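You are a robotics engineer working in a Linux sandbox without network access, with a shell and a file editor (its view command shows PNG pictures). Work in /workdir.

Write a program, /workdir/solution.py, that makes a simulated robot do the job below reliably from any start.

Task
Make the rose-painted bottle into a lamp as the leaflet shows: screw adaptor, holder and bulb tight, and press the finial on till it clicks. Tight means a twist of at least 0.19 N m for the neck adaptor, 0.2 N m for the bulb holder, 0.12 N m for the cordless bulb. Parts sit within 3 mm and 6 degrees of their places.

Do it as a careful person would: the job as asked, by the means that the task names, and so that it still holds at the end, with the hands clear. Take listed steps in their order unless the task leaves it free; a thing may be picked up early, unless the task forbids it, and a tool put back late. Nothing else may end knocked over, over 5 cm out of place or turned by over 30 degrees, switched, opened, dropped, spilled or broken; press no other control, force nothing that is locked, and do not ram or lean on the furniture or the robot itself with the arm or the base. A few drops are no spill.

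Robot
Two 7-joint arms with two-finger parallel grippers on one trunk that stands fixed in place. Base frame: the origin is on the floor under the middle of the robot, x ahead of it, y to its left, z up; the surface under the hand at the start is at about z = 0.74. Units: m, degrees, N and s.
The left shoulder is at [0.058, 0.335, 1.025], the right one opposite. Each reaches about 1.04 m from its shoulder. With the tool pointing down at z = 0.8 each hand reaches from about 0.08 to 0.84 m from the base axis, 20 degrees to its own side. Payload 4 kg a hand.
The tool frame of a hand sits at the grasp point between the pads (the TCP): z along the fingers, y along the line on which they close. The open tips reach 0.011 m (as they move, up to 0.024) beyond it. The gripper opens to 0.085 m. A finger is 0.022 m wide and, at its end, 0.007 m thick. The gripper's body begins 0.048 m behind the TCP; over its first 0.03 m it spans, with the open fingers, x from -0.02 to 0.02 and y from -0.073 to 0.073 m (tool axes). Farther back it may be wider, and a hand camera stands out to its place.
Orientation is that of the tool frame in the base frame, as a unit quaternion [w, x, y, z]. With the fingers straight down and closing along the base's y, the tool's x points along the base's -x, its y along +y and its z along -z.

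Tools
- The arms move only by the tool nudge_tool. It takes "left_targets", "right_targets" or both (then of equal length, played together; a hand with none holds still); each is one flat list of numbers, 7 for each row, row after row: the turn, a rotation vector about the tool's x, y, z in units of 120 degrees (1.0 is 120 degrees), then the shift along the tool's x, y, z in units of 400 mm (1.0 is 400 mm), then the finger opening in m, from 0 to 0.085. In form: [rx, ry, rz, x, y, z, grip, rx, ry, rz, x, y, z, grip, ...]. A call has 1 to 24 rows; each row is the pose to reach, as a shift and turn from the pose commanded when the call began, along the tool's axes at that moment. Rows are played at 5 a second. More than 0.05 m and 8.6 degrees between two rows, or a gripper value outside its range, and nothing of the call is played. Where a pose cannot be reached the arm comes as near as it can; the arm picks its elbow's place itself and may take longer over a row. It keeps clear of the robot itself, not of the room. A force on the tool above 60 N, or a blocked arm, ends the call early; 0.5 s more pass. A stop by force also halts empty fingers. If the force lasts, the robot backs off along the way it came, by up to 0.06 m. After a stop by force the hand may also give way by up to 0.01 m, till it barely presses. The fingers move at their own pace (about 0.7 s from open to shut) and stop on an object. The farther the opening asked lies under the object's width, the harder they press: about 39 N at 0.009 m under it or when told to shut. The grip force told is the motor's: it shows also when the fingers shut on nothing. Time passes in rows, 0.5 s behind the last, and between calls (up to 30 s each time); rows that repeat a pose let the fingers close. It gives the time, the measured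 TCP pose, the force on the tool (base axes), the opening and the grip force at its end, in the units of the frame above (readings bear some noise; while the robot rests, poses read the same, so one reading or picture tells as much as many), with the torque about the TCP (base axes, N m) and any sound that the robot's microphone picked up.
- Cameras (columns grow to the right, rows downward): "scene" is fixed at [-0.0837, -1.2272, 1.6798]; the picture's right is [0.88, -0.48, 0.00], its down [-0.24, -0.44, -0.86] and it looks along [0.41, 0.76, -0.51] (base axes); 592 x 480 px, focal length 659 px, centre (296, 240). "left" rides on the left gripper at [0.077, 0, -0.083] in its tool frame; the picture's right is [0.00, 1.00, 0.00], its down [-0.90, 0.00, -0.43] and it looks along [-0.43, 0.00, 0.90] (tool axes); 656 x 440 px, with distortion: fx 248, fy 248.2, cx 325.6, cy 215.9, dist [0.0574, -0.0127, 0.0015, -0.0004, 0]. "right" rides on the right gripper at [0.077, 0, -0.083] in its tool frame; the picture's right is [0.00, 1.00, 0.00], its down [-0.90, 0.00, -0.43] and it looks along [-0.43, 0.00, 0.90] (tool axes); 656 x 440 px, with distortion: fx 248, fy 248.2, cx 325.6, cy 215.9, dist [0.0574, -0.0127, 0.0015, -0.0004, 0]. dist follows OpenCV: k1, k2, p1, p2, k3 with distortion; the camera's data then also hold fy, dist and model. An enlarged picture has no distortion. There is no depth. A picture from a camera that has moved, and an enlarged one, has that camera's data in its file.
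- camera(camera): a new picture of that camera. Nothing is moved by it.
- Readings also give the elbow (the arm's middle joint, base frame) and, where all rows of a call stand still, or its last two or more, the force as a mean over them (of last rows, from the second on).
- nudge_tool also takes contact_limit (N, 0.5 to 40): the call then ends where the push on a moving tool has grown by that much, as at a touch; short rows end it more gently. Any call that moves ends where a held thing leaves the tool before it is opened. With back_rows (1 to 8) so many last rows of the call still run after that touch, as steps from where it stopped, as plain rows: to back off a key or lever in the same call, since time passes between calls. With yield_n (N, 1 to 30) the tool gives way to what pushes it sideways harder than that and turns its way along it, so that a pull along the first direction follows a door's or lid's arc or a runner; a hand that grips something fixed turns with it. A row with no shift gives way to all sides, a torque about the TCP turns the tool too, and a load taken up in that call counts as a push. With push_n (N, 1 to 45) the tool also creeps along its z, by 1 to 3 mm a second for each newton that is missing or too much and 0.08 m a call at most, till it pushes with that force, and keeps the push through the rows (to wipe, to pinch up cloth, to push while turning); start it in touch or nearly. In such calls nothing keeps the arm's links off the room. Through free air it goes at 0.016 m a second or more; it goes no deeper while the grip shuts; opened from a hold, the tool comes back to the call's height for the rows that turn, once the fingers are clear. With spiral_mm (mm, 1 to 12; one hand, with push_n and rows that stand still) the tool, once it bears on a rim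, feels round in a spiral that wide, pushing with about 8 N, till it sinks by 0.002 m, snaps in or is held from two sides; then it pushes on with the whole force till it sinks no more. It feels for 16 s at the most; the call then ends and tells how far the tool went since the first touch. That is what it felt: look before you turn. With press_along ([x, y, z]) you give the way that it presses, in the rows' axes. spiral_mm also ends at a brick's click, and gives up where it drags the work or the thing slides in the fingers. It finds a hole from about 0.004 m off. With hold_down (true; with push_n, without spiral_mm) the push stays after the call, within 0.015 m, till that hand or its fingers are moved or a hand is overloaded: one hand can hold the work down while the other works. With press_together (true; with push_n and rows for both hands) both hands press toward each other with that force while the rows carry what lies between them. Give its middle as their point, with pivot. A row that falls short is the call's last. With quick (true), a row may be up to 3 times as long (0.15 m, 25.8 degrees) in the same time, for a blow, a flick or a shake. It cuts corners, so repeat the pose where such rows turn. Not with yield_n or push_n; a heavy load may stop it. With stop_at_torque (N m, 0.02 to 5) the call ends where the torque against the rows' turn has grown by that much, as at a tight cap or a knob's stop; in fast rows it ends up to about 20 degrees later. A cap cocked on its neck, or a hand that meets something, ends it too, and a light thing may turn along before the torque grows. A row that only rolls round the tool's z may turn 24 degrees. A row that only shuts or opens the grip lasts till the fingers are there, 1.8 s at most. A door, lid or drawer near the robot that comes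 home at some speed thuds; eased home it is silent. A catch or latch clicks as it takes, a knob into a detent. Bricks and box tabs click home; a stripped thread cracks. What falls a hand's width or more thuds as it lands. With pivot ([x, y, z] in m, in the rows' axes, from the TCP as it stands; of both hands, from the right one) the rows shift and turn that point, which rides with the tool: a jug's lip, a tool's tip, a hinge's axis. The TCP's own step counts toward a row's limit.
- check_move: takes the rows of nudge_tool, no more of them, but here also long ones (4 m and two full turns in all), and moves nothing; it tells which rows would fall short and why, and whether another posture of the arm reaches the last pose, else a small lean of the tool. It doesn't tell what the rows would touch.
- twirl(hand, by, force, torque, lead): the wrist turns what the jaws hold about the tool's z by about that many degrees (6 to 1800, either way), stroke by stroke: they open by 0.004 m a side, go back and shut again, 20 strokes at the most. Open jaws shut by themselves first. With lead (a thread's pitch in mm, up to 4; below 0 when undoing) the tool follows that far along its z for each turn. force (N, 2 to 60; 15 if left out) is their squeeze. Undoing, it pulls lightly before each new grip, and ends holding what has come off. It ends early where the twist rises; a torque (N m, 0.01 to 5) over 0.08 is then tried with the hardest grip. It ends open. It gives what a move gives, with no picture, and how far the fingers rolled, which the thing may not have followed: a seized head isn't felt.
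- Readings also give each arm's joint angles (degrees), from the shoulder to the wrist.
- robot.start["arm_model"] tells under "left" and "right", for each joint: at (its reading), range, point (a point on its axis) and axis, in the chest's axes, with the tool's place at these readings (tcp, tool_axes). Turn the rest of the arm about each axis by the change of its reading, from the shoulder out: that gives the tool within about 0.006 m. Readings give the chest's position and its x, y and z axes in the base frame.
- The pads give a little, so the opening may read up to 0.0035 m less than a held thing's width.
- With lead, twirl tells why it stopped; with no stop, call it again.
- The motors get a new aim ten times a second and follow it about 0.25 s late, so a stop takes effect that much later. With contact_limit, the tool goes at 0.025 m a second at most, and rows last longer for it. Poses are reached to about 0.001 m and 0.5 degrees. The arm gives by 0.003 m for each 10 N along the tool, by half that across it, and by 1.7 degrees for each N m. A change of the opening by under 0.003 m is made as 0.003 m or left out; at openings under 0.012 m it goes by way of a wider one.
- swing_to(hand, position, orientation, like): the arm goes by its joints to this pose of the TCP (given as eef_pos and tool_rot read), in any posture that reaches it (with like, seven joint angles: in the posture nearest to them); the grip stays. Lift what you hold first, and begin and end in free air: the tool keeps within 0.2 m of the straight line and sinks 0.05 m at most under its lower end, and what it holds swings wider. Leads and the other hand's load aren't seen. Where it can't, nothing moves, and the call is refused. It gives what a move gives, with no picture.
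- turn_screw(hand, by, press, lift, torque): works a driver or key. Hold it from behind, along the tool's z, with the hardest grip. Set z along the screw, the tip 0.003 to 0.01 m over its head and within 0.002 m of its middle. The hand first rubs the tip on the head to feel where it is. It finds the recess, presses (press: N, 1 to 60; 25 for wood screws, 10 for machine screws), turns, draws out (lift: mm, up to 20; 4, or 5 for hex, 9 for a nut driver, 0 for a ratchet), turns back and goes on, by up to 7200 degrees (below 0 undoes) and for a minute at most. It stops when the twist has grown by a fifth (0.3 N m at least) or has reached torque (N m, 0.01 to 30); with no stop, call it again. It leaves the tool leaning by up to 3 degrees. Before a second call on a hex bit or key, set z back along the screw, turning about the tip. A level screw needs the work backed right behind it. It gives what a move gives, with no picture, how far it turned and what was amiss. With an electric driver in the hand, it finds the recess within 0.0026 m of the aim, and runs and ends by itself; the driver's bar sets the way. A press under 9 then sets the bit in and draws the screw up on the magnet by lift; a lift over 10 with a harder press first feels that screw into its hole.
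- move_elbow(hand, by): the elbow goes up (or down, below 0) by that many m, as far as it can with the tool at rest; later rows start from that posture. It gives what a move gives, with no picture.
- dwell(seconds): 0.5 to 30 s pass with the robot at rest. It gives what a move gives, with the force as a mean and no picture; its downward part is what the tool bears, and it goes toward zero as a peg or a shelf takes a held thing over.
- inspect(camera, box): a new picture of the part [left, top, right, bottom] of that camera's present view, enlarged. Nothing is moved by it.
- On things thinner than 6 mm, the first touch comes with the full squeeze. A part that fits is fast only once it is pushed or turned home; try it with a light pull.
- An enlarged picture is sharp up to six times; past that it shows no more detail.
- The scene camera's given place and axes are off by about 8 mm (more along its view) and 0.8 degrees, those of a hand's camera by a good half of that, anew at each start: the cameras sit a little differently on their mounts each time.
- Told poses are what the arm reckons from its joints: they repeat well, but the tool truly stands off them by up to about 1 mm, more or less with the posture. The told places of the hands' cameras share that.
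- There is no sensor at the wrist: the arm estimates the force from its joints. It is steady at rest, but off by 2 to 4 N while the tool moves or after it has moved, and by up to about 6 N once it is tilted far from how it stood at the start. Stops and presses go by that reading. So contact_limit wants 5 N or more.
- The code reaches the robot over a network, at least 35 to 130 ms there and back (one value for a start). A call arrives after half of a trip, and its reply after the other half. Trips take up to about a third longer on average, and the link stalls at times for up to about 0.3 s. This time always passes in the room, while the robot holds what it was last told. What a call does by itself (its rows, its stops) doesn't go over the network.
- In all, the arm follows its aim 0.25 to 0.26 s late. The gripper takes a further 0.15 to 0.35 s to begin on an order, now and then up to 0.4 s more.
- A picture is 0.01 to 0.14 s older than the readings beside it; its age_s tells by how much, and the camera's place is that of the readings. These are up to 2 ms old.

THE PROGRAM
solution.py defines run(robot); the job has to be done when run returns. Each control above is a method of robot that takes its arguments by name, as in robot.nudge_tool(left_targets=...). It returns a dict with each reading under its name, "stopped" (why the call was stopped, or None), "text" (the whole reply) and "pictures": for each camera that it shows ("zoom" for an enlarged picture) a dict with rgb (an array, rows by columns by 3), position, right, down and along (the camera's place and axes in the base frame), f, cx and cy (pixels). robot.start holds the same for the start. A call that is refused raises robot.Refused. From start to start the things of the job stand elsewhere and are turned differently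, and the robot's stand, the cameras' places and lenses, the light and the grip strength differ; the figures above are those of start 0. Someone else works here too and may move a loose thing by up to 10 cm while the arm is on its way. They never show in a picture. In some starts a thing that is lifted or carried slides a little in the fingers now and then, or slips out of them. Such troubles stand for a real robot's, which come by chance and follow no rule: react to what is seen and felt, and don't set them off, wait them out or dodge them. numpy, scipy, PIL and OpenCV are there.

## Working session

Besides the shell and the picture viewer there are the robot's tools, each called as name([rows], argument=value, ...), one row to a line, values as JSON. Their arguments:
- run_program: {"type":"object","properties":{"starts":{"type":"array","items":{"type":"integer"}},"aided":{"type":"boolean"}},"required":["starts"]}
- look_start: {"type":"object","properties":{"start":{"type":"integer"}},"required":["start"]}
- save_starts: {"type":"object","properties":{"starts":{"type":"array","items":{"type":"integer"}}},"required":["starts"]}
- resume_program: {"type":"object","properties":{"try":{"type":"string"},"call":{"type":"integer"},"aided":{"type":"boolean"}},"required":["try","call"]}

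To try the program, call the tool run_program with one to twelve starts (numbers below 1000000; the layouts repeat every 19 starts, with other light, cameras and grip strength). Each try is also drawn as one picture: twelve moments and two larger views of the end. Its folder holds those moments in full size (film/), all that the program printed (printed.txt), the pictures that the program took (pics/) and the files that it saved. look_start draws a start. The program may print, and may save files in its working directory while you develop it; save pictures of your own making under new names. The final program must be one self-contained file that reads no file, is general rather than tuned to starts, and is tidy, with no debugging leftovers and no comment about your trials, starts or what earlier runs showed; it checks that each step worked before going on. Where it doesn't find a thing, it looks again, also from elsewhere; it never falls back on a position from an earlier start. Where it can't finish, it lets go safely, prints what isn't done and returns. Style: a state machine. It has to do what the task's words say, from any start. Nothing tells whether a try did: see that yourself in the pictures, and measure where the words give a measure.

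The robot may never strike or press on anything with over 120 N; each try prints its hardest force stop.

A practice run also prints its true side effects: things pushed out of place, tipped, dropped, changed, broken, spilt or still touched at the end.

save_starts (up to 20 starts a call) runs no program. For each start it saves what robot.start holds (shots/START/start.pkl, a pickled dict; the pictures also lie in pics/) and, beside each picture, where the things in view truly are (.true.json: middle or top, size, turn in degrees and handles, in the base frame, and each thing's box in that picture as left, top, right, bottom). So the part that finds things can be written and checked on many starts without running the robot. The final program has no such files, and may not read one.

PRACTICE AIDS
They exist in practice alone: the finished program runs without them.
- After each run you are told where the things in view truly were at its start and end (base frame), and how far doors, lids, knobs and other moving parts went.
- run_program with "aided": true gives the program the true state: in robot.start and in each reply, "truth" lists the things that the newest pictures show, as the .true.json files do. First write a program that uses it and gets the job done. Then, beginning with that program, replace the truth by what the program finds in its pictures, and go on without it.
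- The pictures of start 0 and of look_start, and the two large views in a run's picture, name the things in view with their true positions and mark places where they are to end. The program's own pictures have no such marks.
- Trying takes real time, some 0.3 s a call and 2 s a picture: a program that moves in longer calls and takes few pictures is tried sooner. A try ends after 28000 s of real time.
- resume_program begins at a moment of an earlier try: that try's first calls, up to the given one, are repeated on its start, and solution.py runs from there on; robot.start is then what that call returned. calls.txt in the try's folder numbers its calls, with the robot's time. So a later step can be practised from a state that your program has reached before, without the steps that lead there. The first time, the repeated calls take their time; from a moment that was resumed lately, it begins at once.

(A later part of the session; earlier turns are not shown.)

```bash
cd /workdir; cat src/f_chain.py src/g_world.py src/h_arm.py
```

```text
# ---------------------------------------------------------------- kinematics

LINK_RADIUS = 0.055


class Chain:
    """Kinematics of one arm. Stretched upright, its joints turn about z, y, z, y, z, y, z."""
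    AXES = (2, 1, 2, 1, 2, 1, 2)

    def __init__(self, model, chest):
        R, t, points, signs = np.eye(3), np.zeros(3), [], []
        for at, p, a, k in zip(model['at'], model['point'], model['axis'], self.AXES):
            points.append(R @ p + t)
            signs.append(np.sign((R @ a)[k]))
            Q = rot(a, -at)
            R, t = R @ Q, R @ (p - Q @ p) + t
        self.points = np.array(points + [R @ model['tcp'] + t]) + chest
        self.signs = np.array(signs)
        self.tool = R @ np.array(model['tool_axes']).T
        self.low, self.high = np.array(model['range']).T
        self.shoulder = np.array([*self.points[0, :2], self.points[1, 2]])
        self.upper, self.fore, self.hand = np.diff(self.points[[1, 3, 5, 7], 2])
        self.column = self.shoulder - np.outer(np.linspace(0, 0.25, 5), UP)

    def forward(self, q):
        """For joint angles (..., 7; degrees): the tool's pose, and points along upper arm and forearm."""
        a = np.radians(q) * self.signs
        R, P = np.eye(3), [np.broadcast_to(self.points[0], a.shape[:-1] + (3,))]
        for i, k in enumerate(self.AXES):
            R = R @ turns(k, a[..., i])
            P.append(P[-1] + R @ (self.points[i + 1] - self.points[i]))
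        T = shifted(np.eye(4), P[7])
        T[..., :3, :3] = R @ self.tool
        return T, np.stack([P[i] + share * (P[i + 2] - P[i]) for i in (1, 3) for share in (0.2, 0.4, 0.6, 0.8, 1)], -2)

    def _solve(self, wrist, R, swivel, flip):
        reach = wrist - self.shoulder
        bend = np.arccos(np.clip((norm(reach) ** 2 - self.upper ** 2 - self.fore ** 2) / (2 * self.upper * self.fore), -1, 1))
        lift = np.arctan2(self.fore * np.sin(bend), self.upper + self.fore * np.cos(bend))[..., None]
        ahead = unit(reach)
        side = unit(np.cross(UP, ahead))
        out = np.cos(swivel)[..., None] * np.cross(ahead, side) + np.sin(swivel)[..., None] * side
        y, z = np.cross(out, ahead), np.cos(lift) * ahead + np.sin(lift) * out
        upper = np.stack([np.cross(y, z), y, z], -1)
        rest = np.swapaxes(upper @ turns(1, bend), -1, -2) @ R @ self.tool.T

        def euler(M, s):
            return [np.arctan2(s * M[..., 1, 2], s * M[..., 0, 2]), s * np.arccos(np.clip(M[..., 2, 2], -1, 1)),
                    np.arctan2(s * M[..., 2, 1], -s * M[..., 2, 0])]
        return np.degrees(np.stack(euler(upper, 1) + [bend] + euler(rest, flip), -1)) * self.signs

    def inverse(self, T, swivel, flip):
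        """Joint angles for tool poses, the elbow's swivel (radians from straight up) and the wrist's side (1 or -1), and the
        room to the nearest joint limit (degrees; below 0 there is no solution). All arguments broadcast."""
        p, R = T[..., :3, 3], T[..., :3, :3]
        shape = np.broadcast_shapes(p.shape[:-1], np.shape(swivel), np.shape(flip))
        wrist = np.broadcast_to(p - self.hand * R[..., 2], shape + (3,))
        for _ in range(3):
            q = self._solve(wrist, R, np.broadcast_to(swivel, shape), flip)
            miss = p - self.forward(q)[0][..., :3, 3]
            wrist = wrist + miss
        return q, np.where(norm(miss) < 0.003, np.minimum(q - self.low, self.high - q).min(-1), -1.0)

    def manner(self, q):
        """The elbow's swivel and the wrist's side in a posture."""
        a = np.radians(q) * self.signs
        upper = turns(2, a[0]) @ turns(1, a[1]) @ turns(2, a[2])
        ahead = unit(self.upper * upper[:, 2] + self.fore * (upper @ turns(1, a[3]))[:, 2])
        side = unit(np.cross(UP, ahead))
        return np.arctan2(upper[:, 2] @ side, upper[:, 2] @ np.cross(ahead, side)), np.copysign(1, a[5])
# ---------------------------------------------------------------- what is known of the table

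class Part:
    """One part of the kit: its pose (None while unknown or in a hand), whether it has its place in the lamp,
    and where to look for it first."""

    def __init__(self, kind):
        self.kind, self.pose, self.mounted, self.hint = kind, None, False, None

    @property
    def middle(self):
        return apply(self.pose, self.kind.middle)


class World:
    """The board, the parts, and the heights of all other things on the table, which are called clutter."""
    CORNER, CELLS, STEP, TALLEST = np.array([0.0, -0.9, TABLE]), (120, 180, 45), 0.01, 0.27
    TRUNK = placed([Box((-400, -120, 0), (70, 120, 2000))], np.eye(4))

    def __init__(self, kinds):
        self.parts, self.board, self.field, self.sounds = [Part(kind) for kind in kinds], None, -1, ''
        self.map_clutter([])

    def body(self, without=(), near=None):
        """The solids of board and parts, or of those parts that are near a point."""
        found = [] if self.board is None else placed(BOARD, self.board)
        for part in self.parts:
            if part.pose is not None and part not in without and (near is None or norm(part.middle - near) < 0.17):
                found += part.kind.at(part.pose)
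        return found

    def ground(self, points):
        on_board = (np.abs(apply(inv(self.board), points)[..., :2]) < BOARD[0].high[:2]).all(-1)
        return np.where(on_board, BOARD_TOP, TABLE)

    def room(self, points, without=()):
        """Distance of points from the table and all known things."""
        return np.minimum(clearance(self.body(without) + self.TRUNK, points), points[..., 2] - TABLE)

    def clutter(self, points):
        """Distance of points from the clutter, below 0 inside it."""
        cells = np.moveaxis((points - self.CORNER) / self.STEP, -1, 0)
        return ndimage.map_coordinates(self.field, cells, order=1, mode='nearest')

    def map_clutter(self, views):
        """What has not been seen through, down to the bare table or a known part, is clutter, and so is all behind it."""
        points = self.CORNER + np.moveaxis(np.indices(self.CELLS), 0, -1) * self.STEP
        front = 0.2 if self.board is None else self.board[0, 3] + BOARD[0].low[0]
        solid = (self.field < 0) & (points[..., 0] > front) & (points[..., 2] < TABLE + self.TALLEST)
        for view in views:
            known = view.cover([apply(part.pose, part.kind.skin) for part in self.parts if part.pose is not None])
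            bare = cv2.morphologyEx((view.tones['table'] > 0.5).astype(np.float32), cv2.MORPH_OPEN, np.ones((7, 7)))
            bare = cv2.morphologyEx(np.maximum(bare, cv2.dilate(known, np.ones((9, 9)))), cv2.MORPH_CLOSE, np.ones((37, 37)))
            pixels, seen = view.sees(points[solid])
            solid[solid] = seen * sample(bare, pixels) < 0.5
        solid = np.logical_and.accumulate(solid, 2)
        solid = np.logical_or.accumulate(ndimage.binary_opening(solid, np.ones((3, 3, 1))), 0)
        self.field = (ndimage.distance_transform_edt(~solid) - ndimage.distance_transform_edt(solid)) * self.STEP

    def free_spots(self, near, count=3):
        """Places on the board with the most room round them, not far from a point."""
        spots = apply(self.board, grid((0.1, 0.28, 0), 0.02))
        room = np.minimum(clearance(self.body()[1:], spots + 0.015 * UP, 0.2), self.clutter(spots))
        return spots[np.argsort(0.08 * norm(flat(spots - near)) - np.minimum(room, 0.09) - 0.1 * room)[:count]]

    def relocate(self, part, T):
        """Takes over a measured pose. The lamp moves as a whole and stays upright."""
        if not part.mounted:
            part.pose = T if part.kind.sides else levelled(T)
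            return
        spin = bearing((T @ inv(part.pose))[:3, 0]) if part.kind.sides else 0
        change = shifted(turned(np.eye(4), rot(UP, spin), part.middle), apply(T, part.kind.middle) - part.middle)
        for other in self.parts:
            if other.mounted:
                other.pose = change @ other.pose
# ---------------------------------------------------------------- the arms

class Trouble(Exception):
    """A step went wrong."""


class Lost(Trouble):
    """A part is not where it was."""

    def __init__(self, part):
        super().__init__(f'the {part.kind.name} is not where it was')
        self.part = part


class Arm:
    """One arm with its hand and camera: readings, straight moves, pictures, and free paths through the air."""
    SWIVELS, FLIPS = np.radians(np.arange(-100, 101, 20)), np.array([1.0, -1.0])
    MARGIN = 0.025

    def __init__(self, robot, name, world):
        self.robot, self.name, self.world, self.other = robot, name, world, None
        self.side = 1 if name == 'left' else -1
        self.chain = Chain(robot.start['arm_model'][name], np.array(robot.start['chest position']))
        self.lens = robot.start['pictures'][name]
        self.mount, self.wood, self.bias = MOUNT, (0, 0), np.zeros(3)
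        self.asked, self.grip, self.part, self.hold = WIDE, None, None, None
        self.random = np.random.default_rng(0)
        self.read(robot.start)

    def read(self, reply):
        position, turn, self.q, self.opening, self.force, self.moment = (np.array(reply[f'{self.name}_{key}'], float) for key in (
            'eef_pos', 'tool_rot', 'joint angles', 'opening', 'ft_force', 'moment'))
        self.pose = pose(position + self.bias, Rotation.from_quat(np.roll(turn, -1)).as_matrix())

    def call(self, control, **arguments):
        reply = getattr(self.robot, control)(**arguments)
        self.read(reply)
        self.other.read(reply)
        self.world.sounds += str(reply.get('heard', ''))
        return reply

    # Straight moves

    def play(self, rows, base, **options):
        """Plays tool poses as rows from the base pose; returns why the call was stopped, if it was."""
        steps = [np.r_[rotvec(D[:3, :3]) / 120, D[:3, 3] / 0.4, self.asked] for D in inv(base) @ np.array(rows)]
        return self.call('nudge_tool', **{f'{self.name}_targets': np.concatenate(steps).round(6).tolist()}, **options)['stopped']

    def slide(self, goal, row=0.03, **options):
        """Moves the tool along a straight line in rows of at most this length; returns why it was stopped, if it was."""
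        distance, turn = apart(self.pose, goal)
        count = int(max(distance / row, turn / 7)) + 1
        rows = [between(self.pose, goal, k / count) for k in range(count + 1)]
        for k in range(0, count, 24):
            stopped = self.play(rows[k + 1:k + 25], rows[k], **options)
            if stopped:
                return stopped
        return None

    def move(self, goal, within=3 * MM, row=0.03):
        """Moves the tool through free air, and corrects what is left over."""
        for _ in range(4):
            stopped = self.slide(goal, row)
            if stopped:
                raise Trouble(f'the {self.name} arm was stopped: {stopped}')
            distance, turn = apart(self.pose, goal)
            if distance < within and turn < 0.3 + within / MM / 2:
                return
        if distance > within + 2 * MM or turn > 3:
            raise Trouble(f'the {self.name} arm falls short')

    def feel(self, goal, row=5 * MM, limit=6):
        """Moves the tool till it touches something; returns how far it is short of the goal."""
        way, free = unit(goal[:3, 3] - self.pose[:3, 3]), self.force
        for _ in range(3):
            stopped = self.slide(goal, row, contact_limit=limit)
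            short = float((goal[:3, 3] - self.pose[:3, 3]) @ way)
            if self.dropped():
                raise Trouble('it slipped out of the hand')
            if not stopped or short < MM or (free - self.force) @ way > limit / 2:
                break
        return short

    # The hand

    def set_opening(self, opening):
        self.asked = opening
        self.play([self.pose], self.pose)

    def pinches(self):
        """Whether the shut fingers stand as far apart as the grasp is wide."""
        return -min(8 * MM, 0.7 * self.grip.width) < self.opening - self.grip.width < 3 * MM

    def dropped(self):
        return self.part is not None and not self.pinches()

    def take(self, grip, tool):
        """Comes down the tool's axis to a grasp and shuts the hand."""
        self.travel(tool @ along(-min(grip.stand_off, apart(self.pose, tool)[0])), self.q)
        self.grip = grip
        if self.feel(tool) > 2 * MM:
            raise Trouble('the hand meets something')
        if apart(self.pose, tool)[0] > 0.4 * MM:
            self.slide(tool)
        self.set_opening(0.0)
        print('grasp', self.opening / MM, self.force)
        if not self.pinches():
            raise Trouble('the grasp missed')

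    def let_go(self):
        """Opens the hand and draws it back from its grasp."""
        grip, self.grip, self.part = self.grip, None, None
        self.set_opening(grip.opening)
        self.slide(self.pose @ along(-grip.stand_off), row=0.015)

    # Pictures

    def shoot(self, box):
        """An enlarged picture and the tool's pose; the camera's data give that more finely than the readings."""
        picture = self.robot.inspect(camera=self.name, box=[int(edge) for edge in box])['pictures']['zoom']
        axes = Rotation.from_matrix(np.c_[picture['right'], picture['down'], picture['along']]).as_matrix()
        tool = pose(picture['position'], axes) @ inv(MOUNT)
        self.bias, self.pose = self.bias + tool[:3, 3] - self.pose[:3, 3], tool
        return picture

    def frame(self, points):
        """The box of the camera's picture that holds the points (tool frame)."""
        local = apply(inv(MOUNT), points)
        pixels = self.lens['f'] * local[:, :2] / np.maximum(local[:, 2:], 0.03) + (self.lens['cx'], self.lens['cy'])
        size = np.array(self.lens['rgb'].shape[1::-1])
        half = np.clip(np.ptp(pixels, axis=0) / 2 + 18, 37, size / 2)
        middle = np.clip((pixels.min(0) + pixels.max(0)) / 2, half, size - half)
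        return np.r_[middle - half, middle + half]

    def own(self):
        """The solids of the hand and of what it holds, in the tool frame."""
        if self.part is None:
            return hand_solids(self.asked)
        return hand_solids(self.opening) + self.part.kind.at(self.hold)

    def look(self, points=None):
        """A view of the points, or a wide view."""
        picture = self.shoot((106, 0, 546, 298) if points is None else self.frame(apply(inv(self.pose), points)))
        return View(picture, self.pose @ self.mount, moved(self.own(), self.pose), self.wood)

    def look_at_load(self):
        """A view, in the tool frame, of the part in the hand."""
        picture = self.shoot(self.frame(apply(self.hold, self.part.kind.skin)))
        return View(picture, self.mount, hand_solids(self.opening), self.wood)

    # Clearance

    def balls(self):
        """Balls (x, y, z, radius) that fill the hand and what it holds, in the tool frame."""
        if self.part is None:
            return hand_balls(self.asked)
        return np.concatenate([hand_balls(self.opening), self.part.kind.balls(self.hold)])

    def body(self):
        """The whole arm as an obstacle."""
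        balls, links = self.balls(), np.concatenate([self.chain.forward(self.q)[1], self.chain.column])
        return [(Balls(balls[balls[:, 3] > 4 * MM]), self.pose), (Balls(np.c_[links, np.full(len(links), LINK_RADIUS)]), np.eye(4))]

    def room(self, centres, radii, shy=True, without=()):
        """The clearance of balls from things, and with shy from the other arm, which is given a wider berth."""
        room = np.minimum(self.world.room(centres, without), self.world.clutter(centres) + 0.01)
        if shy:
            room = np.minimum(room, clearance(self.other.body(), centres, 0.13) - 0.02)
        return room - radii

    def arm_room(self, T, links, shy=True):
        """The clearance of the links from things, and of wrist and hand from the arm's own column and upper arm."""
        hand = apply(T, [(0, 0, -0.02), (0, 0, -0.1), (0.06, 0, -0.11), (0, 0, -0.19)])
        near = np.concatenate([np.broadcast_to(self.chain.column, links.shape[:-2] + (5, 3)), links[..., :4, :]], -2)
        own = norm(np.concatenate([hand, links[..., 9:, :]], -2)[..., None, :] - near[..., None, :, :]).min((-1, -2)) - 2 * LINK_RADIUS
        return np.minimum(own, self.room(links, LINK_RADIUS, shy).min(-1))

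    def posture_room(self, q):
        (T, links), balls = self.chain.forward(q), self.balls()
        return np.minimum(self.arm_room(T, links), self.room(apply(T, balls[:, :3]), balls[:, 3]).min(-1))

    # Postures and paths

    def postures(self, paths, shy=True, haste=0.4):
        """For each short path of tool poses (paths, poses, 4, 4): the best posture for its first pose, and that one's cost."""
        q, room = self.chain.inverse(paths[:, None, None], self.SWIVELS[:, None, None], self.FLIPS[:, None])
        room = np.where(np.abs(q - q[..., :1, :]).max((-1, -2)) < 75, room.min(-1), -1)
        bent = np.abs(q[..., [1, 5]]).min((-1, -2))
        q = q[..., 0, :]
        cost = np.where(room > 2, 2 * ramp(-room, -25, 0) ** 2 + 0.5 * ramp(-bent, -25, 0) + haste * np.abs(q - self.q).max(-1) / 90
                        + 0.3 * (self.SWIVELS[:, None] - 0.4 * self.side) ** 2, np.inf)
        able = np.isfinite(cost)
        if able.any():
            gap = self.arm_room(*self.chain.forward(q[able]), shy)
            cost[able] += np.where(gap > -0.02, 4 * ramp(-gap, -0.04, 0.02) ** 2, np.inf)
        cost, q = cost.reshape(len(paths), -1), q.reshape(len(paths), -1, 7)
        return q[np.arange(len(paths)), cost.argmin(1)], cost.min(1)

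    def reaches(self, tools, q):
        """Which tool poses the arm reaches by a short move from a posture."""
        swivel, flip = self.chain.manner(q)
        found, room = self.chain.inverse(tools[..., None, :, :], swivel + np.array([-0.2, 0, 0.2]), flip)
        return ((room > 3) & (np.abs(found - q).max(-1) < 60)).any(-1)

    def route(self, goal):
        """Postures from the present one to the goal, with free straight joint moves between them."""
        ends = np.array([self.q, goal])
        nodes = [ends]
        for q in ends:
            T = self.chain.forward(q)[0]
            rises = [h * UP + back * unit(flat(self.chain.shoulder - T[:3, 3])) for h in (0.05, 0.12, 0.25) for back in (0, 0.1)]
            raised, room = self.chain.inverse(shifted(T, np.array(rises + [-0.06 * T[:3, 2]])), *self.chain.manner(q))
            nodes.append(raised[room > 2])
        spread = np.array([25, 20, 20, 20, 25, 25, 25]) * self.random.normal(size=(150, 7)) * self.random.uniform(0.5, 1.8, (150, 1))
        between_ends = self.q + self.random.uniform(0, 1, (150, 1)) * (goal - self.q) + spread - (0, 12, 0, 0, 0, 0, 0)
        nodes = np.concatenate(nodes + [between_ends.clip(self.chain.low + 5, self.chain.high - 5)])
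        end_room = self.posture_room(ends)

        def free(q):
            slack = end_room[:, None] - 3 * MM + 0.6 * MM * np.maximum(np.abs(q - ends[:, None])[..., :6].max(-1) - 3, 0)
            return self.posture_room(q) >= np.minimum(self.MARGIN, slack.min(0))

        nodes = nodes[free(nodes)]
        lengths = cdist(nodes, nodes, 'chebyshev') + 0.3 * cdist(nodes, nodes) + 20
        checked = set()
        for _ in range(400):
            before = dijkstra(lengths, indices=0, return_predecessors=True)[1]
            if before[1] < 0:
                break
            path = [1]
            while path[0]:
                path.insert(0, before[path[0]])
            for a, b in zip(path, path[1:]):
                if (a, b) not in checked and not free(np.linspace(nodes[a], nodes[b], 2 + int(np.abs(nodes[a] - nodes[b]).max() / 2))).all():
                    lengths[a, b] = lengths[b, a] = np.inf
                    break
                checked.add((a, b))
            else:
                return nodes[path]
        raise Trouble(f'the {self.name} arm finds no free way')

    def pieces(self, start, end):
        """A straight joint move, cut so that the tool keeps close to a straight line in each piece."""
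        line = self.chain.forward(np.linspace(start, end, 11))[0][:, :3, 3]
        if norm(line - np.linspace(line[0], line[-1], 11)).max() < 0.1 and line[:, 2].min() > line[[0, -1], 2].min() - 0.025:
            return [end]
        return self.pieces(start, (start + end) / 2) + self.pieces((start + end) / 2, end)

    def travel(self, goal, like):
        """Goes round all obstacles to a tool pose, in the manner of a posture."""
        q, room = self.chain.inverse(goal, *self.chain.manner(like))
        q = q if room > 1 else like
        line = np.array([between(self.pose, goal, share) for share in np.linspace(0, 1, 9)])
        balls = self.balls()
        if np.abs(q - self.q).max() < 45:
            room = self.room(apply(line, balls[:, :3]), balls[:, 3]).min(-1)
            if self.reaches(line, self.q).all() and room.min() > min(room[0] - MM, room[-1] - MM, self.MARGIN):
                return self.move(goal)
        route = self.route(q)
        stops = [stop for a, b in zip(route, route[1:]) for stop in self.pieces(a, b)]
        for stop in stops:
            self.swing(stop, goal if stop is stops[-1] else None)

    def swing(self, q, T=None):
        """Goes by the joints to a posture, or to a tool pose near it; in two halves if the whole is refused."""
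        T = self.chain.forward(q)[0] if T is None else T
        try:
            stopped = self.call('swing_to', hand=self.name, position=(T[:3, 3] - self.bias).tolist(), like=q.tolist(),
                                orientation=np.roll(Rotation.from_matrix(T[:3, :3]).as_quat(), 1).tolist())['stopped']
        except self.robot.Refused:
            if np.abs(q - self.q).max() < 25:
                return self.move(T)
            self.swing((self.q + q) / 2)
            return self.swing(q, T)
        if stopped:
            raise Trouble(f'the {self.name} arm was stopped: {stopped}')

    def go_to_best(self, tools, costs=0):
        """Travels to the most convenient of several tool poses."""
        balls = self.balls()
        q, cost = self.postures(tools[:, None])
        room = self.room(apply(tools, balls[:, :3]), balls[:, 3]).min(-1)
        cost = cost + costs + np.where(room > 0.01, 5 * ramp(-room, -2 * self.MARGIN, 0), np.inf)
        if not np.isfinite(cost.min()):
            raise Trouble(f'the {self.name} arm cannot reach there')
        self.travel(tools[cost.argmin()], q[cost.argmin()])

    def park(self, aside=0.52):
        """Takes the arm out of the other one's way."""
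        place = np.array([0.33, aside * self.side, 1.1])
        if norm(self.pose[:3, 3] - place) > 0.05:
            self.go_to_best(np.array([pose(place, rot(UP, yaw) @ DOWN) for yaw in range(0, 360, 20)]))

    def face(self, point, rays, costs):
        """Brings the camera to where its wide view has a point in the middle, at the end of one of the rays."""
        sight, spins = unit(MOUNT[:3, :3] @ (0, -0.25, 1)), [rot(UP, yaw) @ DOWN for yaw in range(0, 360, 30)]
        tools = [pose(point - ray, align(R @ sight, ray) @ R) @ pose(-MOUNT[:3, 3]) for ray in rays for R in spins]
        self.go_to_best(np.array(tools), np.repeat(costs, len(spins)))

    def overlook(self, point, height):
        """A wide view of the table round a point, from about this far above it."""
        ways = list(itertools.product((0, 0.1), (-15, 0, 15, 30, 45)))
        out = unit(flat(point - self.chain.shoulder))
        self.face(point, [(height + higher) * (np.tan(np.radians(lean)) * out - UP) for higher, lean in ways],
                  [(lean / 25) ** 2 + 30 * higher for higher, lean in ways])
        return self.look()

    def side_views(self, points):
        """Two views of the points from the side, at about a right angle to each other."""
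        middle, views = points.mean(0), []
        rays = np.array([0.25 * unit(heading(a) - 0.55 * UP) for a in range(0, 360, 15)])
        for _ in range(2):
            alike = sum(unit(flat(rays)) @ unit(flat(middle - view.camera[:3, 3])) for view in views)
            self.face(middle, rays, np.zeros(len(rays)) + 8 * alike ** 2)
            views.append(self.look(points))
        return views
```

```bash
cd /workdir; cat src/i_plan.py dev/z_dev.py dev/ref.py dev/prof.py dev/v.py dev/build.py dev/l.sh
```

```text
# ---------------------------------------------------------------- grasps

ROUND, SQUARE, TWO_WAYS = range(0, 360, 15), range(0, 360, 90), (0, 180)
ANY_TILT = range(-165, 181, 15)
STAND_OFF, LIFT, HOVER = 0.04, 0.06, 0.012


class Grip:
    """Ways to pinch a part at a point (mm): the width there, the opening to come with, how far the fingertips may go past
    the point, and the tool's tilts and yaws in the part's frame. A tilt above 0 puts the camera on top."""

    def __init__(self, kind, point, width, opening, bites, tilts=ANY_TILT, yaws=ROUND, stand_off=STAND_OFF):
        self.kind, self.point, self.width, self.opening = kind, np.array(point) * MM, width * MM, opening * MM
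        self.bites, self.tilts, self.yaws, self.stand_off = bites, tilts, yaws, stand_off

    def choices(self):
        """Tool poses in the part's frame (yaws, choices, 4, 4), and the cost and the tilt of each choice."""
        tools, costs, tilts = [], [], []
        for tilt, bite, aside in itertools.product(self.tilts, self.bites, (0, -4, 4)):
            R = rot(Y, tilt) @ DOWN
            tool = pose(self.point - R @ (aside * MM, 0, tip(self.width) - bite * MM), R)
            balls = np.concatenate([hand_balls(self.opening), hand_balls(self.width)[PAD_BALLS:]])
            path = pose(R=rot(UP, self.yaws[0])) @ np.array([tool @ along(-back) for back in (0, 0.015, 0.03)])
            if (clearance(self.kind.body, apply(path, balls[:, :3])) - balls[:, 3]).min() > 1.5 * MM:
                tools.append(tool)
                costs.append(1.5 * (1 - bite / max(self.bites)) ** 2 + 0.1 * abs(aside))
                tilts.append(tilt)
        return np.array([pose(R=rot(UP, yaw)) @ np.array(tools) for yaw in self.yaws]), np.array(costs), np.array(tilts)


GRIPS = [
    Grip(BOTTLE, (0, 0, 142), 26.5, 50, (18,), range(-30, 46, 15)),
    Grip(BOTTLE, (0, 0, 62), 58, 85, (12, 17, 22), (45, 60, 75, 90, 105, -60, -75, -90)),
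    Grip(ADAPTOR, (0, 0, 8.5), 35, 49, (5, 8, 11)),
    Grip(DISH, (0, 0, 5.5), 42, 54, (2, 3, 4.3)),
    Grip(BLACK_BEAD, (0, 0, 6.5), 29, 41, (2.5, 4, 5.3)),
    Grip(WHITE_BEAD, (0, 0, 6.5), 29, 41, (2.5, 4, 5.3)),
    Grip(BASE, (0, 36.25, 13), 9.5, 22, (3, 5, 7.5), yaws=SQUARE),
    Grip(BASE, (0, -36.25, 13), 9.5, 22, (3, 5, 7.5), yaws=SQUARE),
    Grip(HOLDER, (0, 0, 26), 30, 42, (4, 7, 10)),
    Grip(BULB, (0, 0, 35.3), 35, 48, (5, 8, 11)),
    Grip(PANEL, (0, 0, 79), 3, 17, (8, 12), yaws=(90, 270)),
    Grip(PANEL, (0, 0, 60), 64, 78, (0.7,), (90,), yaws=TWO_WAYS),
    Grip(ROOF, (0, 0, 28), 22, 36, (3, 5, 7.5)),
    Grip(FINIAL, (0, 0, 16), 20, 32, (2.5, 4, 6, 8)),
]


def hand_cost(world, tools, grip, without=()):
    """The cost of coming to each tool pose with the open hand and closing it there: 0 with ample room, infinite with none."""
    wide, shut = hand_balls(grip.opening), hand_balls(grip.width)[:PAD_BALLS]
    balls = np.concatenate([shut, wide] + [wide[PAD_BALLS - 8:] - (0, 0, back, 0) for back in (0.02, 0.04)])
    behind = np.maximum(tip(grip.width) - np.r_[shut[:, 2], wide[:, 2], np.tile(wide[PAD_BALLS - 8:, 2], 2)], 0)
    cost = np.full(len(tools), np.inf)
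    able = (world.room(apply(tools, shut[:, :3]), without) - shut[:, 3]).min(-1, initial=1) > 0.6 * MM
    centres = apply(tools[able], balls[:, :3])
    tight = (world.room(centres, without) - balls[:, 3] - 0.02 * behind).min(-1, initial=1)
    ample = ((world.room(centres + 5 * MM * UP, without) - balls[:, 3]) / (5 * MM + 0.1 * behind)).min(-1, initial=1)
    clutter = (world.clutter(centres) - balls[:, 3]).min(-1, initial=1)
    cost[able] = np.where(tight > 0.5 * MM, 4 * (1 - ample) ** 2 + 40 * np.maximum(0.01 - clutter, 0), np.inf)
    return cost


def place_costs(arm, grip, tools, rise, shy=False, haste=0.0, without=()):
    """For tool poses at which a part sits in its place: the posture at the given height over it, and the cost."""
    cost = hand_cost(arm.world, tools, grip, without) + 0.3 * (angle(tools[:, :3, 2], -UP) / 45) ** 2 + 1.5 * np.maximum(-tools[:, 2, 0], 0)
    q, able = np.zeros((len(tools), 7)), np.isfinite(cost)
    if able.any():
        paths = np.stack([shifted(tools[able], (rise + 0.01) * UP), tools[able], tools[able] @ along(-STAND_OFF)], 1)
        q[able], effort = arm.postures(paths, shy, haste)
        cost[able] += effort
        if shy:
            balls = hand_balls(grip.opening)
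            room = (clearance(arm.other.body(), apply(paths, balls[:, :3]), 0.13) - balls[:, 3]).min((-1, -2))
            cost[able] += np.where(room > 0.02, 4 * ramp(-room, -0.06, -0.02), np.inf)
    return q, cost


Way = collections.namedtuple('Way', 'cost arm grip tool q')


def best_way(arms, part, seats, rise, haste=0.3, avoid=()):
    """The best arm and grasp (tool pose in the part's frame) to take a part and bring it to one of its seats."""
    world, best = arms[0].world, Way(np.inf, *[None] * 4)
    gap = world.room(apply(part.pose, part.kind.skin), [part]).min()
    rested = shifted(part.pose, -np.clip(gap, -3 * MM, 3 * MM) * UP * (part.kind is not PANEL))
    for grip in (grip for grip in GRIPS if grip.kind is part.kind):
        tools, costs, tilts = grip.choices
        picks = rested @ tools
        lean = angle(picks[..., :3, 2], -UP)
        cost = np.where(lean < 62, costs + 0.6 * (lean / 45) ** 2, np.inf)
        for failed in avoid:
            cost += 2 * (angle(picks[..., :3, 0], failed[:3, 0]) < 25)
        able = np.isfinite(cost)
        cost[able] += hand_cost(world, picks[able], grip, [part])
        able = np.isfinite(cost).any(0)
        some = seats[::1 + len(seats) // 8, None] @ tools[0, able]
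        cost[:, able] += 0.5 * hand_cost(world, some.reshape(-1, 4, 4), grip, [part]).reshape(some.shape[:2]).min(0)
        short = [(yaw, np.flatnonzero(tilts == tilt)[cost[yaw, tilts == tilt].argmin()]) for yaw in range(len(tools)) for tilt in set(tilts)]
        short = sorted((k for k in short if np.isfinite(cost[k])), key=lambda k: cost[k])[:120]
        for arm in arms if short else ():
            at = np.array([picks[k] for k in short])
            q, effort = arm.postures(np.stack([at @ along(-STAND_OFF), at, shifted(at, LIFT * UP)], 1), False, haste)
            placing = {}
            for n in np.argsort(effort + [cost[k] for k in short]):
                k = short[n]
                if effort[n] + cost[k] < best.cost:
                    if k[1] not in placing:
                        placing[k[1]] = place_costs(arm, grip, seats @ tools[0, k[1]], rise)[1].min()
                    if effort[n] + cost[k] + placing[k[1]] < best.cost:
                        best = Way(effort[n] + cost[k] + placing[k[1]], arm, grip, tools[k], q[n])
    return best


def vantages(arm, base, like, points, others):
    """Two tool poses near the base pose that show the points well and from different sides, the nearer one last."""
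    shifts = grid((0.06, 0.06, 0.03), 0.03) + 0.03 * UP
    tools, balls = shifted(base, shifts), arm.balls()

    def room(poses):
        return arm.room(apply(poses, balls[:, :3]), balls[:, 3]).min(-1)

    least = min(room(base) - MM, 0.015)
    local = apply(np.linalg.inv(tools), points)
    sight = apply(inv(arm.mount), local)
    seen = (np.abs(sight[..., :2]) < sight[..., 2:] * (1.0, 0.75)).all(-1)
    seen &= ~hidden(arm.own(), local.reshape(-1, 3), arm.mount[:3, 3]).reshape(seen.shape)
    eyes = (tools @ arm.mount)[:, :3, 3]
    worth = np.array([(mask & ~hidden(others, points, eye)).mean() for mask, eye in zip(seen, eyes)])
    worth = worth / max(worth.max(), 0.1) + arm.random.uniform(0, 0.05, len(worth))
    able = arm.reaches(tools, like) & (np.minimum(room(tools), room(shifted(base, shifts / 2))) > least) | (norm(shifts) == 0)
    last = np.where(able, worth - 4 * norm(shifts), -9).argmax()
    able &= room(shifted(base, (shifts + shifts[last]) / 2)) > least
    parallax = angle(eyes - points.mean(0), eyes[last] - points.mean(0))
    first = np.where(able, worth * (0.4 + 0.6 * ramp(parallax, 0, 25)) - 1.5 * norm(shifts), -9).argmax()
    return tools[[first, last]]

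# ======== DEV ONLY ========
import pickle, time, base64, zlib, traceback, os
np.set_printoptions(precision=2, suppress=True, linewidth=200)
class Log:
    def __init__(s, robot):
        s.r=robot; s.start=robot.start; s.Refused=robot.Refused; s.n=SNAP['n'] if SNAP else 0; s.t=0; s.truth=[]; s.recent=[]; s.pics=0; s.wait=0
    def __getattr__(s, name):
        def f(**kw):
            t0=time.time(); s.n+=1
            try: r=getattr(s.r,name)(**kw); s.wait+=time.time()-t0
            except s.Refused as e:
                s.n-=1; say('REFUSED',name,e,{k:np.round(v,3).tolist() if isinstance(v,list) else v for k,v in kw.items()},[a.q.tolist() for a in JOB[0].arms]); raise
            s.t=r.get('t',s.t)
            if r.get('truth'): s.truth=r['truth']; s.recent=r['truth'] if name=='inspect' else s.recent
            if name in('inspect','camera'): s.pics+=1
            extra=[l for l in r['text'].split('\n') if l and not l.startswith(('t:','left_','right_','chest','stopped','truth')) and 'joints allow' not in l] if name not in('inspect','camera') else []
            if r.get('stopped') or extra or VERBOSE:
                h=kw.get('hand') or kw.get('camera') or ('left' if 'left_targets' in kw else 'right')
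                say(name,h,'STOP' if r.get('stopped') else '',(r.get('stopped') or '')[:150],extra,r.get(h+'_eef_pos'),'F',r.get(h+'_ft_force'),'M',r.get(h+'_moment'),'o',r.get(h+'_opening'))
            return r
        return f
VERBOSE=False
_print=print
def say(*a):
    with open('log.txt','a') as f: _print(f'[{LOG.n} {LOG.t:.0f}s]',*[round(float(x),2) if isinstance(x,float) else x for x in a],file=f)
def print(*a):
    say('PRINT',*a)
    if len(a)==1: _print(f'[{LOG.n} {LOG.t:.0f}s]',*a,flush=True)
def overlay(view,body,others=()):
    im=(255*(view.rgb/255.)**0.7).astype(np.uint8); pts,n,rim=contour(body,view,others,300)
    for p,r in zip(view.project(pts),rim): cv2.circle(im,(int(round(p[0])),int(round(p[1]))),1,(255,0,0) if r else (0,255,255),-1)
    return im
def save(name,ims): cv2.imwrite(f'o{LOG.n:04d}_{name.replace(" ","_")}.jpg',np.hstack(ims)[...,::-1])
def true_of(kind,p):
    c=[t for t in LOG.truth if kind.name.split()[-1] in t['name'].split()[-1]]
    if not c: return ''
    t=min(c,key=lambda t:norm(p-t['centre'])); return f"true-fit {(t['centre']-p)*1e3} tilt {t['tilt']} yaw {t['yaw']}"
_match=match; LAST={}
def match(kind,starts,views,slack,tilt,reach,others=(),keep=2):
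    f=_match(kind,starts,views,slack,tilt,reach,others,keep); LAST.update(kind=kind,views=views,others=others,fit=f,start=starts[0],all=LAST.get('all',[])[-3:]+[f]); return f
def wrap(cls,name,after):
    old=getattr(cls,name)
    def new(self,*a,**k):
        before=dict(hold=a[0].hold if a and isinstance(a[0],Arm) else None)
        try: r=old(self,*a,**k)
        except Trouble:
            after(self,None,before,*a); raise
        after(self,r,before,*a); return r
    setattr(cls,name,new)
def after_refit(job,f,b,part,views):
    others=job.world.body([part],part.middle)
    m=apply(f.pose,part.kind.middle); d=(m-part.middle)*1e3
    say(' fit',part.kind.name,len(views),'score',f.score,f.points,'moved',d,'tilt',angle(f.pose[:3,2],UP),'yaw',bearing(f.pose[:3,0]),'spread',f.spread*1e3,true_of(part.kind,m))
    save(part.kind.name,[overlay(v,part.kind.at(f.pose),others) for v in views])
    if KEEP or f.score<0.5: pickle.dump(dict(kind=part.kind.name,pose=f.pose,start=part.pose,index=job.world.parts.index(part),poses=[(p.pose,p.mounted) for p in job.world.parts],board=job.world.board,own=[[(type(s).__name__,s.low,s.high,T) for s,T in v.own] for v in views],held=[(a.part.kind.name,a.hold) for a in job.arms if a.part],views=[(v.rgb,v.f,v.centre,v.camera,v.wood) for v in views],truth=LOG.truth),open(f'v{LOG.n:04d}_{job.world.parts.index(part)}.pkl','wb'))
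def after_hold(job,r,b,arm):
    if arm.dropped(): return say(' hold DROPPED',float(arm.opening)*1e3)
    k=LAST['kind']; f=next((f for f in LAST['all'] if f.pose is arm.hold),LAST['fit']); d=(apply(f.pose,k.middle)-apply(b['hold'],k.middle))*1e3
    say(' hold',k.name,'score',f.score,f.points,'moved',d,'turned',rotvec(f.pose[:3,:3]@b['hold'][:3,:3].T),'o',float(arm.opening)*1e3,'middle',apply(f.pose,k.middle)*1e3)
    save('hold_'+k.name,[overlay(v,k.at(f.pose)) for v in LAST['views']])
    if KEEP or f.score<0.6 or norm(d)>1.5: pickle.dump(dict(kind=k.name,pose=f.pose,start=b['hold'],opening=arm.opening,views=[(v.rgb,v.f,v.centre,v.camera,v.wood) for v in LAST['views']]),open(f'h{LOG.n:04d}.pkl','wb'))
_search=search
def search(kind,views,world,low,high,tilt,count=8):
    t0=time.time(); f=_search(kind,views,world,low,high,tilt,count)
    if world.parts and JOB[0].troubles or f.score<0.65:
        say(' search',kind.name,tilt,'score',float(f.score),None if f.pose is None else (apply(f.pose,kind.middle)*1e3,angle(f.pose[:3,2],UP)),'cpu',time.time()-t0)
        if f.pose is not None and JOB[0].troubles: save(f'search_{kind.name}_{tilt}',[overlay(v,kind.at(f.pose)) for v in views[-3:]])
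    return f
JOB=[None]
KEEP=False
wrap(Job,'refit',after_refit); wrap(Job,'check_hold',after_hold)
_best=best_way
def best_way(arms,part,*a,**k):
    t0=time.time(); w=_best(arms,part,*a,**k)
    if w.arm: T=part.pose@w.tool; say(' way',part.kind.name,w.arm.name,'cost',float(w.cost),'lean',float(angle(T[:3,2],-UP)),'tilt',float(angle(w.tool[:3,2],-UP)*np.sign(w.tool[2,0]+1e-6)),'q',w.q.round(),'cpu',time.time()-t0)
    return w
_cal=calibrate
def calibrate(p,o):
    M,g,s=_cal(p,o); F=inv(MOUNT)@M; say(' calibrate',s,np.radians(rotvec(F[:3,:3]))*1e3,F[:3,3]*1e3); return M,g,s
_route=Arm.route
def route(self,goal):
    t0=time.time(); r=_route(self,goal)
    if len(r)>2 or time.time()-t0>1: say(' route',self.name,len(r),'cpu',time.time()-t0)
    return r
Arm.route=route
ALL=GRIPS+[s.thread.grip for s in STEPS if s.thread]+[STEADY_GRIP]+PRESS_GRIPS+SHIFT_GRIPS
def snapshot(job,state):
    W=job.world; arm=lambda a:None if a is None else job.arms.index(a)
    plain={k:v for k,v in vars(job).items() if k not in('robot','world','arms','arm','missing') and not callable(v)}
    d=dict(n=LOG.n,sounds=W.sounds,state=state,plain=plain,arm=arm(job.arm),missing=None if job.missing is None else W.parts.index(job.missing),board=W.board,
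        heights=(W.field<0).sum(2).astype(np.uint8),parts=[{k:v for k,v in vars(p).items() if k!='kind'} for p in W.parts],
        arms=[dict(q=a.q,pose=a.pose,opening=a.opening,mount=a.mount,wood=a.wood,bias=a.bias,asked=a.asked,grip=None if a.grip is None else ALL.index(a.grip),hold=a.hold,part=None if a.part is None else W.parts.index(a.part)) for a in job.arms],
        start={**{k:v for k,v in LOG.start.items() if k not in('pictures','truth','text')},'pictures':{h:{**{k:v for k,v in LOG.start['pictures'][h].items()},'rgb':np.zeros((440,656,3),np.uint8)} for h in('left','right')}})
    open(f's{LOG.n:04d}_{job.index}_{state}.snap','wb').write(zlib.compress(pickle.dumps(d)))
def restore(job,d):
    W=job.world
    if 'helper' in d:
        for i,a in enumerate(d['arms']): a['asked']=a['grip']; a['grip']=d['grip']+(d['grip']>10) if a['part'] is not None else None
        for p,v in zip(W.parts,d['parts']):
            if v['pose'] is not None and p.kind in(PANEL,BASE): v['pose']=v['pose']@pose(R=rot(UP,90))
        d['parts'][-1]['mounted']=True; d['missing']=None
    vars(job).update(d['plain']); job.arm=job.arms[d['arm'] or 0]; W.board=d['board']; W.sounds=d.get('sounds',''); job.missing=None if d['missing'] is None else W.parts[d['missing']]
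    solid=np.arange(W.CELLS[2])<d['heights'][...,None]; W.field=(ndimage.distance_transform_edt(~solid)-ndimage.distance_transform_edt(solid))*W.STEP
    for p,v in zip(W.parts,d['parts']): vars(p).update(v)
    for a,v in zip(job.arms,d['arms']): vars(a).update(v); a.part=None if v['part'] is None else W.parts[v['part']]; a.grip=None if v['grip'] is None else ALL[v['grip']]
def report(job):
    T={t['name']+str(t['centre']):t for t in LOG.recent}.values()
    for t in T: say('TRUE',t['name'],t['centre'],t.get('yaw'),t.get('tilt'))
def experiment(job): return 'go on'
STOP_AT=None
def run(robot):
    global LOG
    LOG=Log(robot); t0=time.time()
    if SNAP: LOG.start=SNAP['start']
    job=JOB[0]=Job(LOG); first=SNAP['state'] if SNAP else 'survey'
    if SNAP: restore(job,SNAP); job.arms[0].call('dwell',seconds=0.5)
    def staged(name,old):
        def new():
            if LOG.n and (not SNAP or LOG.n>SNAP['n']+1): snapshot(job,name)
            if STOP_AT==(job.index,name): return None
            say('==',name,job.index,job.part.kind.name if job.index<len(STEPS) else '',f'real {time.time()-t0:.0f} wait {LOG.wait:.0f}')
            try: r=old()
            except ValueError: say(traceback.format_exc()); raise
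            if name=='survey': say('parts',[(p.kind.name,p.middle.round(3).tolist() if p.pose is not None else None) for p in job.world.parts if p.kind is not PANEL])
            return r
        return new
    for name in STATES: setattr(job,name,staged(name,getattr(job,name)))
    if first!='survey': job.survey=getattr(job,first)
    try:
        if experiment(job)=='go on': job.run()
    except Exception: traceback.print_exc(file=__import__('sys').stdout)
    if LOG.start.get('truth') is not None or LOG.truth: report(job)
    print(f'END index {job.index} real {time.time()-t0:.0f} wait {LOG.wait:.0f} pics {LOG.pics}')
STATES=[n for n in('survey','find','pick','place','screw','press','check','recover','finish','centre','find_lamp','set_down','give_up') if hasattr(Job,n)]
exec(open('/workdir/dev/prof.py').read())
def pk(run,name):
    d=pickle.load(open(glob.glob(f'/workdir/runs/{run}*/{name}.pkl')[0],'rb')); V=[]
    for rgb,f,c,cam,wood in d['views']:
        v=View(dict(rgb=rgb,f=f,cx=c[0]+.5,cy=c[1]+.5),cam,hand_solids(d['opening']) if 'opening' in d else (),wood); V.append(v)
    return d,V
import zlib
def snap(run,pat): return pickle.loads(zlib.decompress(open(sorted(glob.glob(f'/workdir/runs/{run}*/{pat}'))[0],'rb').read()))
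def raw(run,k,hand,S=None):
    S=S or snap(run,'s*.snap'); a=S['arms'][hand=='left']
    p=loadpic(sorted(glob.glob(f'/workdir/runs/{run}*/pics/*zoom.png'))[k][:-4]); return View(p,told(p)@inv(MOUNT)@a['mount'],(),a['wood'])
class Fake:
    Refused=KeyError
    def __init__(s,start): s.start=start
ALL=GRIPS+[s.thread.grip for s in STEPS if s.thread]+[STEADY_GRIP]+PRESS_GRIPS+SHIFT_GRIPS
def restore(job,d):
    W=job.world
    if 'helper' in d:
        for i,a in enumerate(d['arms']): a['asked']=a['grip']; a['grip']=d['grip']+(d['grip']>10) if a['part'] is not None else None
        for p,v in zip(W.parts,d['parts']):
            if v['pose'] is not None and p.kind in(PANEL,BASE): v['pose']=v['pose']@pose(R=rot(UP,90))
        d['parts'][-1]['mounted']=True; d['missing']=None
    vars(job).update(d['plain']); job.arm=job.arms[d['arm'] or 0]; W.board=d['board']; job.missing=None if d['missing'] is None else W.parts[d['missing']]
    solid=np.arange(W.CELLS[2])<d['heights'][...,None]; W.field=(ndimage.distance_transform_edt(~solid)-ndimage.distance_transform_edt(solid))*W.STEP
    for p,v in zip(W.parts,d['parts']): vars(p).update(v)
    for a,v in zip(job.arms,d['arms']): vars(a).update(v); a.part=None if v['part'] is None else W.parts[v['part']]; a.grip=None if v['grip'] is None else ALL[v['grip']]
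def job_of(run,pat):
    d=snap(run,pat); job=Job(Fake(d['start'])); restore(job,d); return job
exec(open('/workdir/dev/off.py').read())
FIX={'right':fixT([-5.3,9.3,-0.7,-1.6,4.3,-6.0]),'left':fixT([0.9,-5.1,2.1,-3.5,1.0,-0.8])}
def V(n):
    p=loadpic(f'/workdir/runs/005_start0/pics/{n:03d}_zoom'); h='right' if n<44 else 'left'
    return View(p,told(p)@FIX[h])
def shape(make,x0,T,views,free=None,slack=(.01,.01,.01),tilt=(1e-3,1e-3,1e-3),it=7,reach=2,lam=1.0):
    """joint fit of pose and shape"""
    x=np.array(x0,float); free=list(range(len(x))) if free is None else free
    f=fit(placed(make(x),np.eye(4)),T,views,slack,tilt,reach=4*MM,passes=12); T=f.pose; C0=[v.camera.copy() for v in views]; D=np.zeros((len(views),3))
    for k in range(it):
        rows=[]
        body=make(x)
        for iv,v in enumerate(views):
            v.camera=shifted(C0[iv],-D[iv])
            eye=apply(inv(T),v.camera[:3,3])
            pts,nrm,rim=contour(placed(body,T),v,[],600)
            px=v.project(pts); loc=apply(inv(v.camera),pts); sc=v.f/loc[:,2]
            w=np.maximum(1.2,(reach*0.5**k)*MM*sc)
            off,st=find_edges(v,px,nrm,w)
            lever=np.c_[nrm,-(nrm*loc[:,:2]).sum(1)/loc[:,2]]@v.camera[:3,:3].T*sc[:,None]
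            # nearest corner displacement
            J=[]
            L=apply(inv(T),pts)
            def allc(b):
                out=[]
                for s in b:
                    if hasattr(s,'corners'):
                        c=s.corners; t=np.linspace(0,1,25)[:-1,None,None,None]
                        out.append((c+(np.roll(c,-1,0)-c)*t).reshape(-1,3)); out.append((c+(np.roll(c,-1,1)-c)*(t if s.square else t[::8])).reshape(-1,3))
                    else:
                        for kk,si,sj in itertools.product(range(3),(0,1),(0,1)):
                            a=s.low.copy(); a[(kk+1)%3]=(s.low,s.high)[si][(kk+1)%3]; a[(kk+2)%3]=(s.low,s.high)[sj][(kk+2)%3]; b_=a.copy(); b_[kk]=s.high[kk]
                            out.append(a+(b_-a)*np.linspace(0,1,40)[:,None])
                return np.concatenate(out)
            from scipy.spatial import cKDTree
            C=allc(body); idx=cKDTree(C).query(L)[1]
            for j in free:
                y=x.copy(); y[j]+=0.01
                d=(allc(make(y))-C)[idx]/0.01
                J.append(((d@T[:3,:3].T)*lever).sum(1))
            rows.append(np.c_[lever,np.cross(pts-T[:3,3],lever),np.array(J).T,np.kron(np.eye(len(views))[iv],lever),off,st,w,sc])
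        rows=np.concatenate(rows); J=rows[:,:-4]; off,st,w,sc=rows[:,-4:].T
        prior=np.diag(1/np.r_[np.broadcast_to(slack,3),np.radians(np.broadcast_to(tilt,3)),np.ones(len(free))*lam,np.full(D.size,0.0005)]**2); dr=np.r_[np.zeros(6),(x-x0)[free],D.ravel()]
        step=np.zeros(J.shape[1])
        for s in (1,0.7,0.5):
            W=st/(1+((off-J@step)/(s*w))**2)**2/4
            H=J.T@(J*W[:,None])+prior; step=np.linalg.solve(H,J.T@(W*off)-prior@dr)
        T=shifted(turned(T,rot(step[3:6],np.degrees(norm(step[3:6]))),T[:3,3]),step[:3]); x[free]+=step[6:6+len(free)]; D+=step[6+len(free):].reshape(-1,3)
    print('x',x.round(2).tolist(),'sd',np.sqrt(np.diag(np.linalg.inv(H)))[6:6+len(free)].round(2).tolist())
    print('T',T[:3,3],T[:3,2],'score',round(f.score,2),'D',(D*1e3).round(1).tolist())
    return x,T,[overlay(v,placed(make(x),T),gamma=0.7) for v in views]
import sys,glob,cv2,numpy as np
# v.py run pattern... : stack overlays into view/a.png
run=glob.glob(f'/workdir/runs/{sys.argv[1]}*')[0]; sc=float(sys.argv[2]); tiles=[]
for p in sys.argv[3:]:
    for f in sorted(glob.glob(f'{run}/{p}')):
        im=cv2.imread(f)
        for x in range(0,im.shape[1],656):
            t=im[:,x:x+656].copy(); cv2.putText(t,f.split('/')[-1][:28],(4,22),0,0.75,(0,255,255),2); tiles.append(cv2.resize(t,(int(656*sc),int(444*sc)),interpolation=cv2.INTER_AREA))
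cols=min(len(tiles),int(1500/(656*sc)))
while len(tiles)%cols: tiles.append(np.zeros_like(tiles[0]))
cv2.imwrite('/workdir/view/a.png',np.vstack([np.hstack(tiles[i:i+cols]) for i in range(0,len(tiles),cols)]))
"""build.py [final] [snap=PATH] [x=FILE] [stop=INDEX,STATE] [set=CODE]"""
import sys,glob,base64
a=dict((x.split('=',1)+[''])[:2] for x in sys.argv[1:])
s='\n\n'.join(open(f).read().rstrip('\n')+'\n' for f in sorted(glob.glob('/workdir/src/*.py')))
if 'final' not in a:
    s+=open('/workdir/dev/z_dev.py').read()
    if 'snap' in a:
        f=glob.glob(a['snap']); assert len(f)==1,f
        s+=f"\nSNAP=pickle.loads(zlib.decompress(base64.b64decode({base64.b64encode(open(f[0],'rb').read())!r})))\n"; print(f[0])
    else: s+='\nSNAP=None\n'
    if 'x' in a: s+=open(a['x']).read()
    if 'stop' in a: i,n=a['stop'].split(','); s+=f"\nSTOP_AT=({i},{n!r})\n"
    if 'set' in a: s+='\n'+a['set']+'\n'
open('/workdir/solution.py','w').write(s); compile(s,'solution.py','exec'); print(len(s.split('\n')),'lines')
#!/bin/bash
cat /workdir/runs/$1*/log.txt | grep -v ' route' | sed 's/the force on the tool changed by as much as was asked; the commanded pose now lies on the row.s line[^[]*//' | cut -c1-${2:-230}
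```

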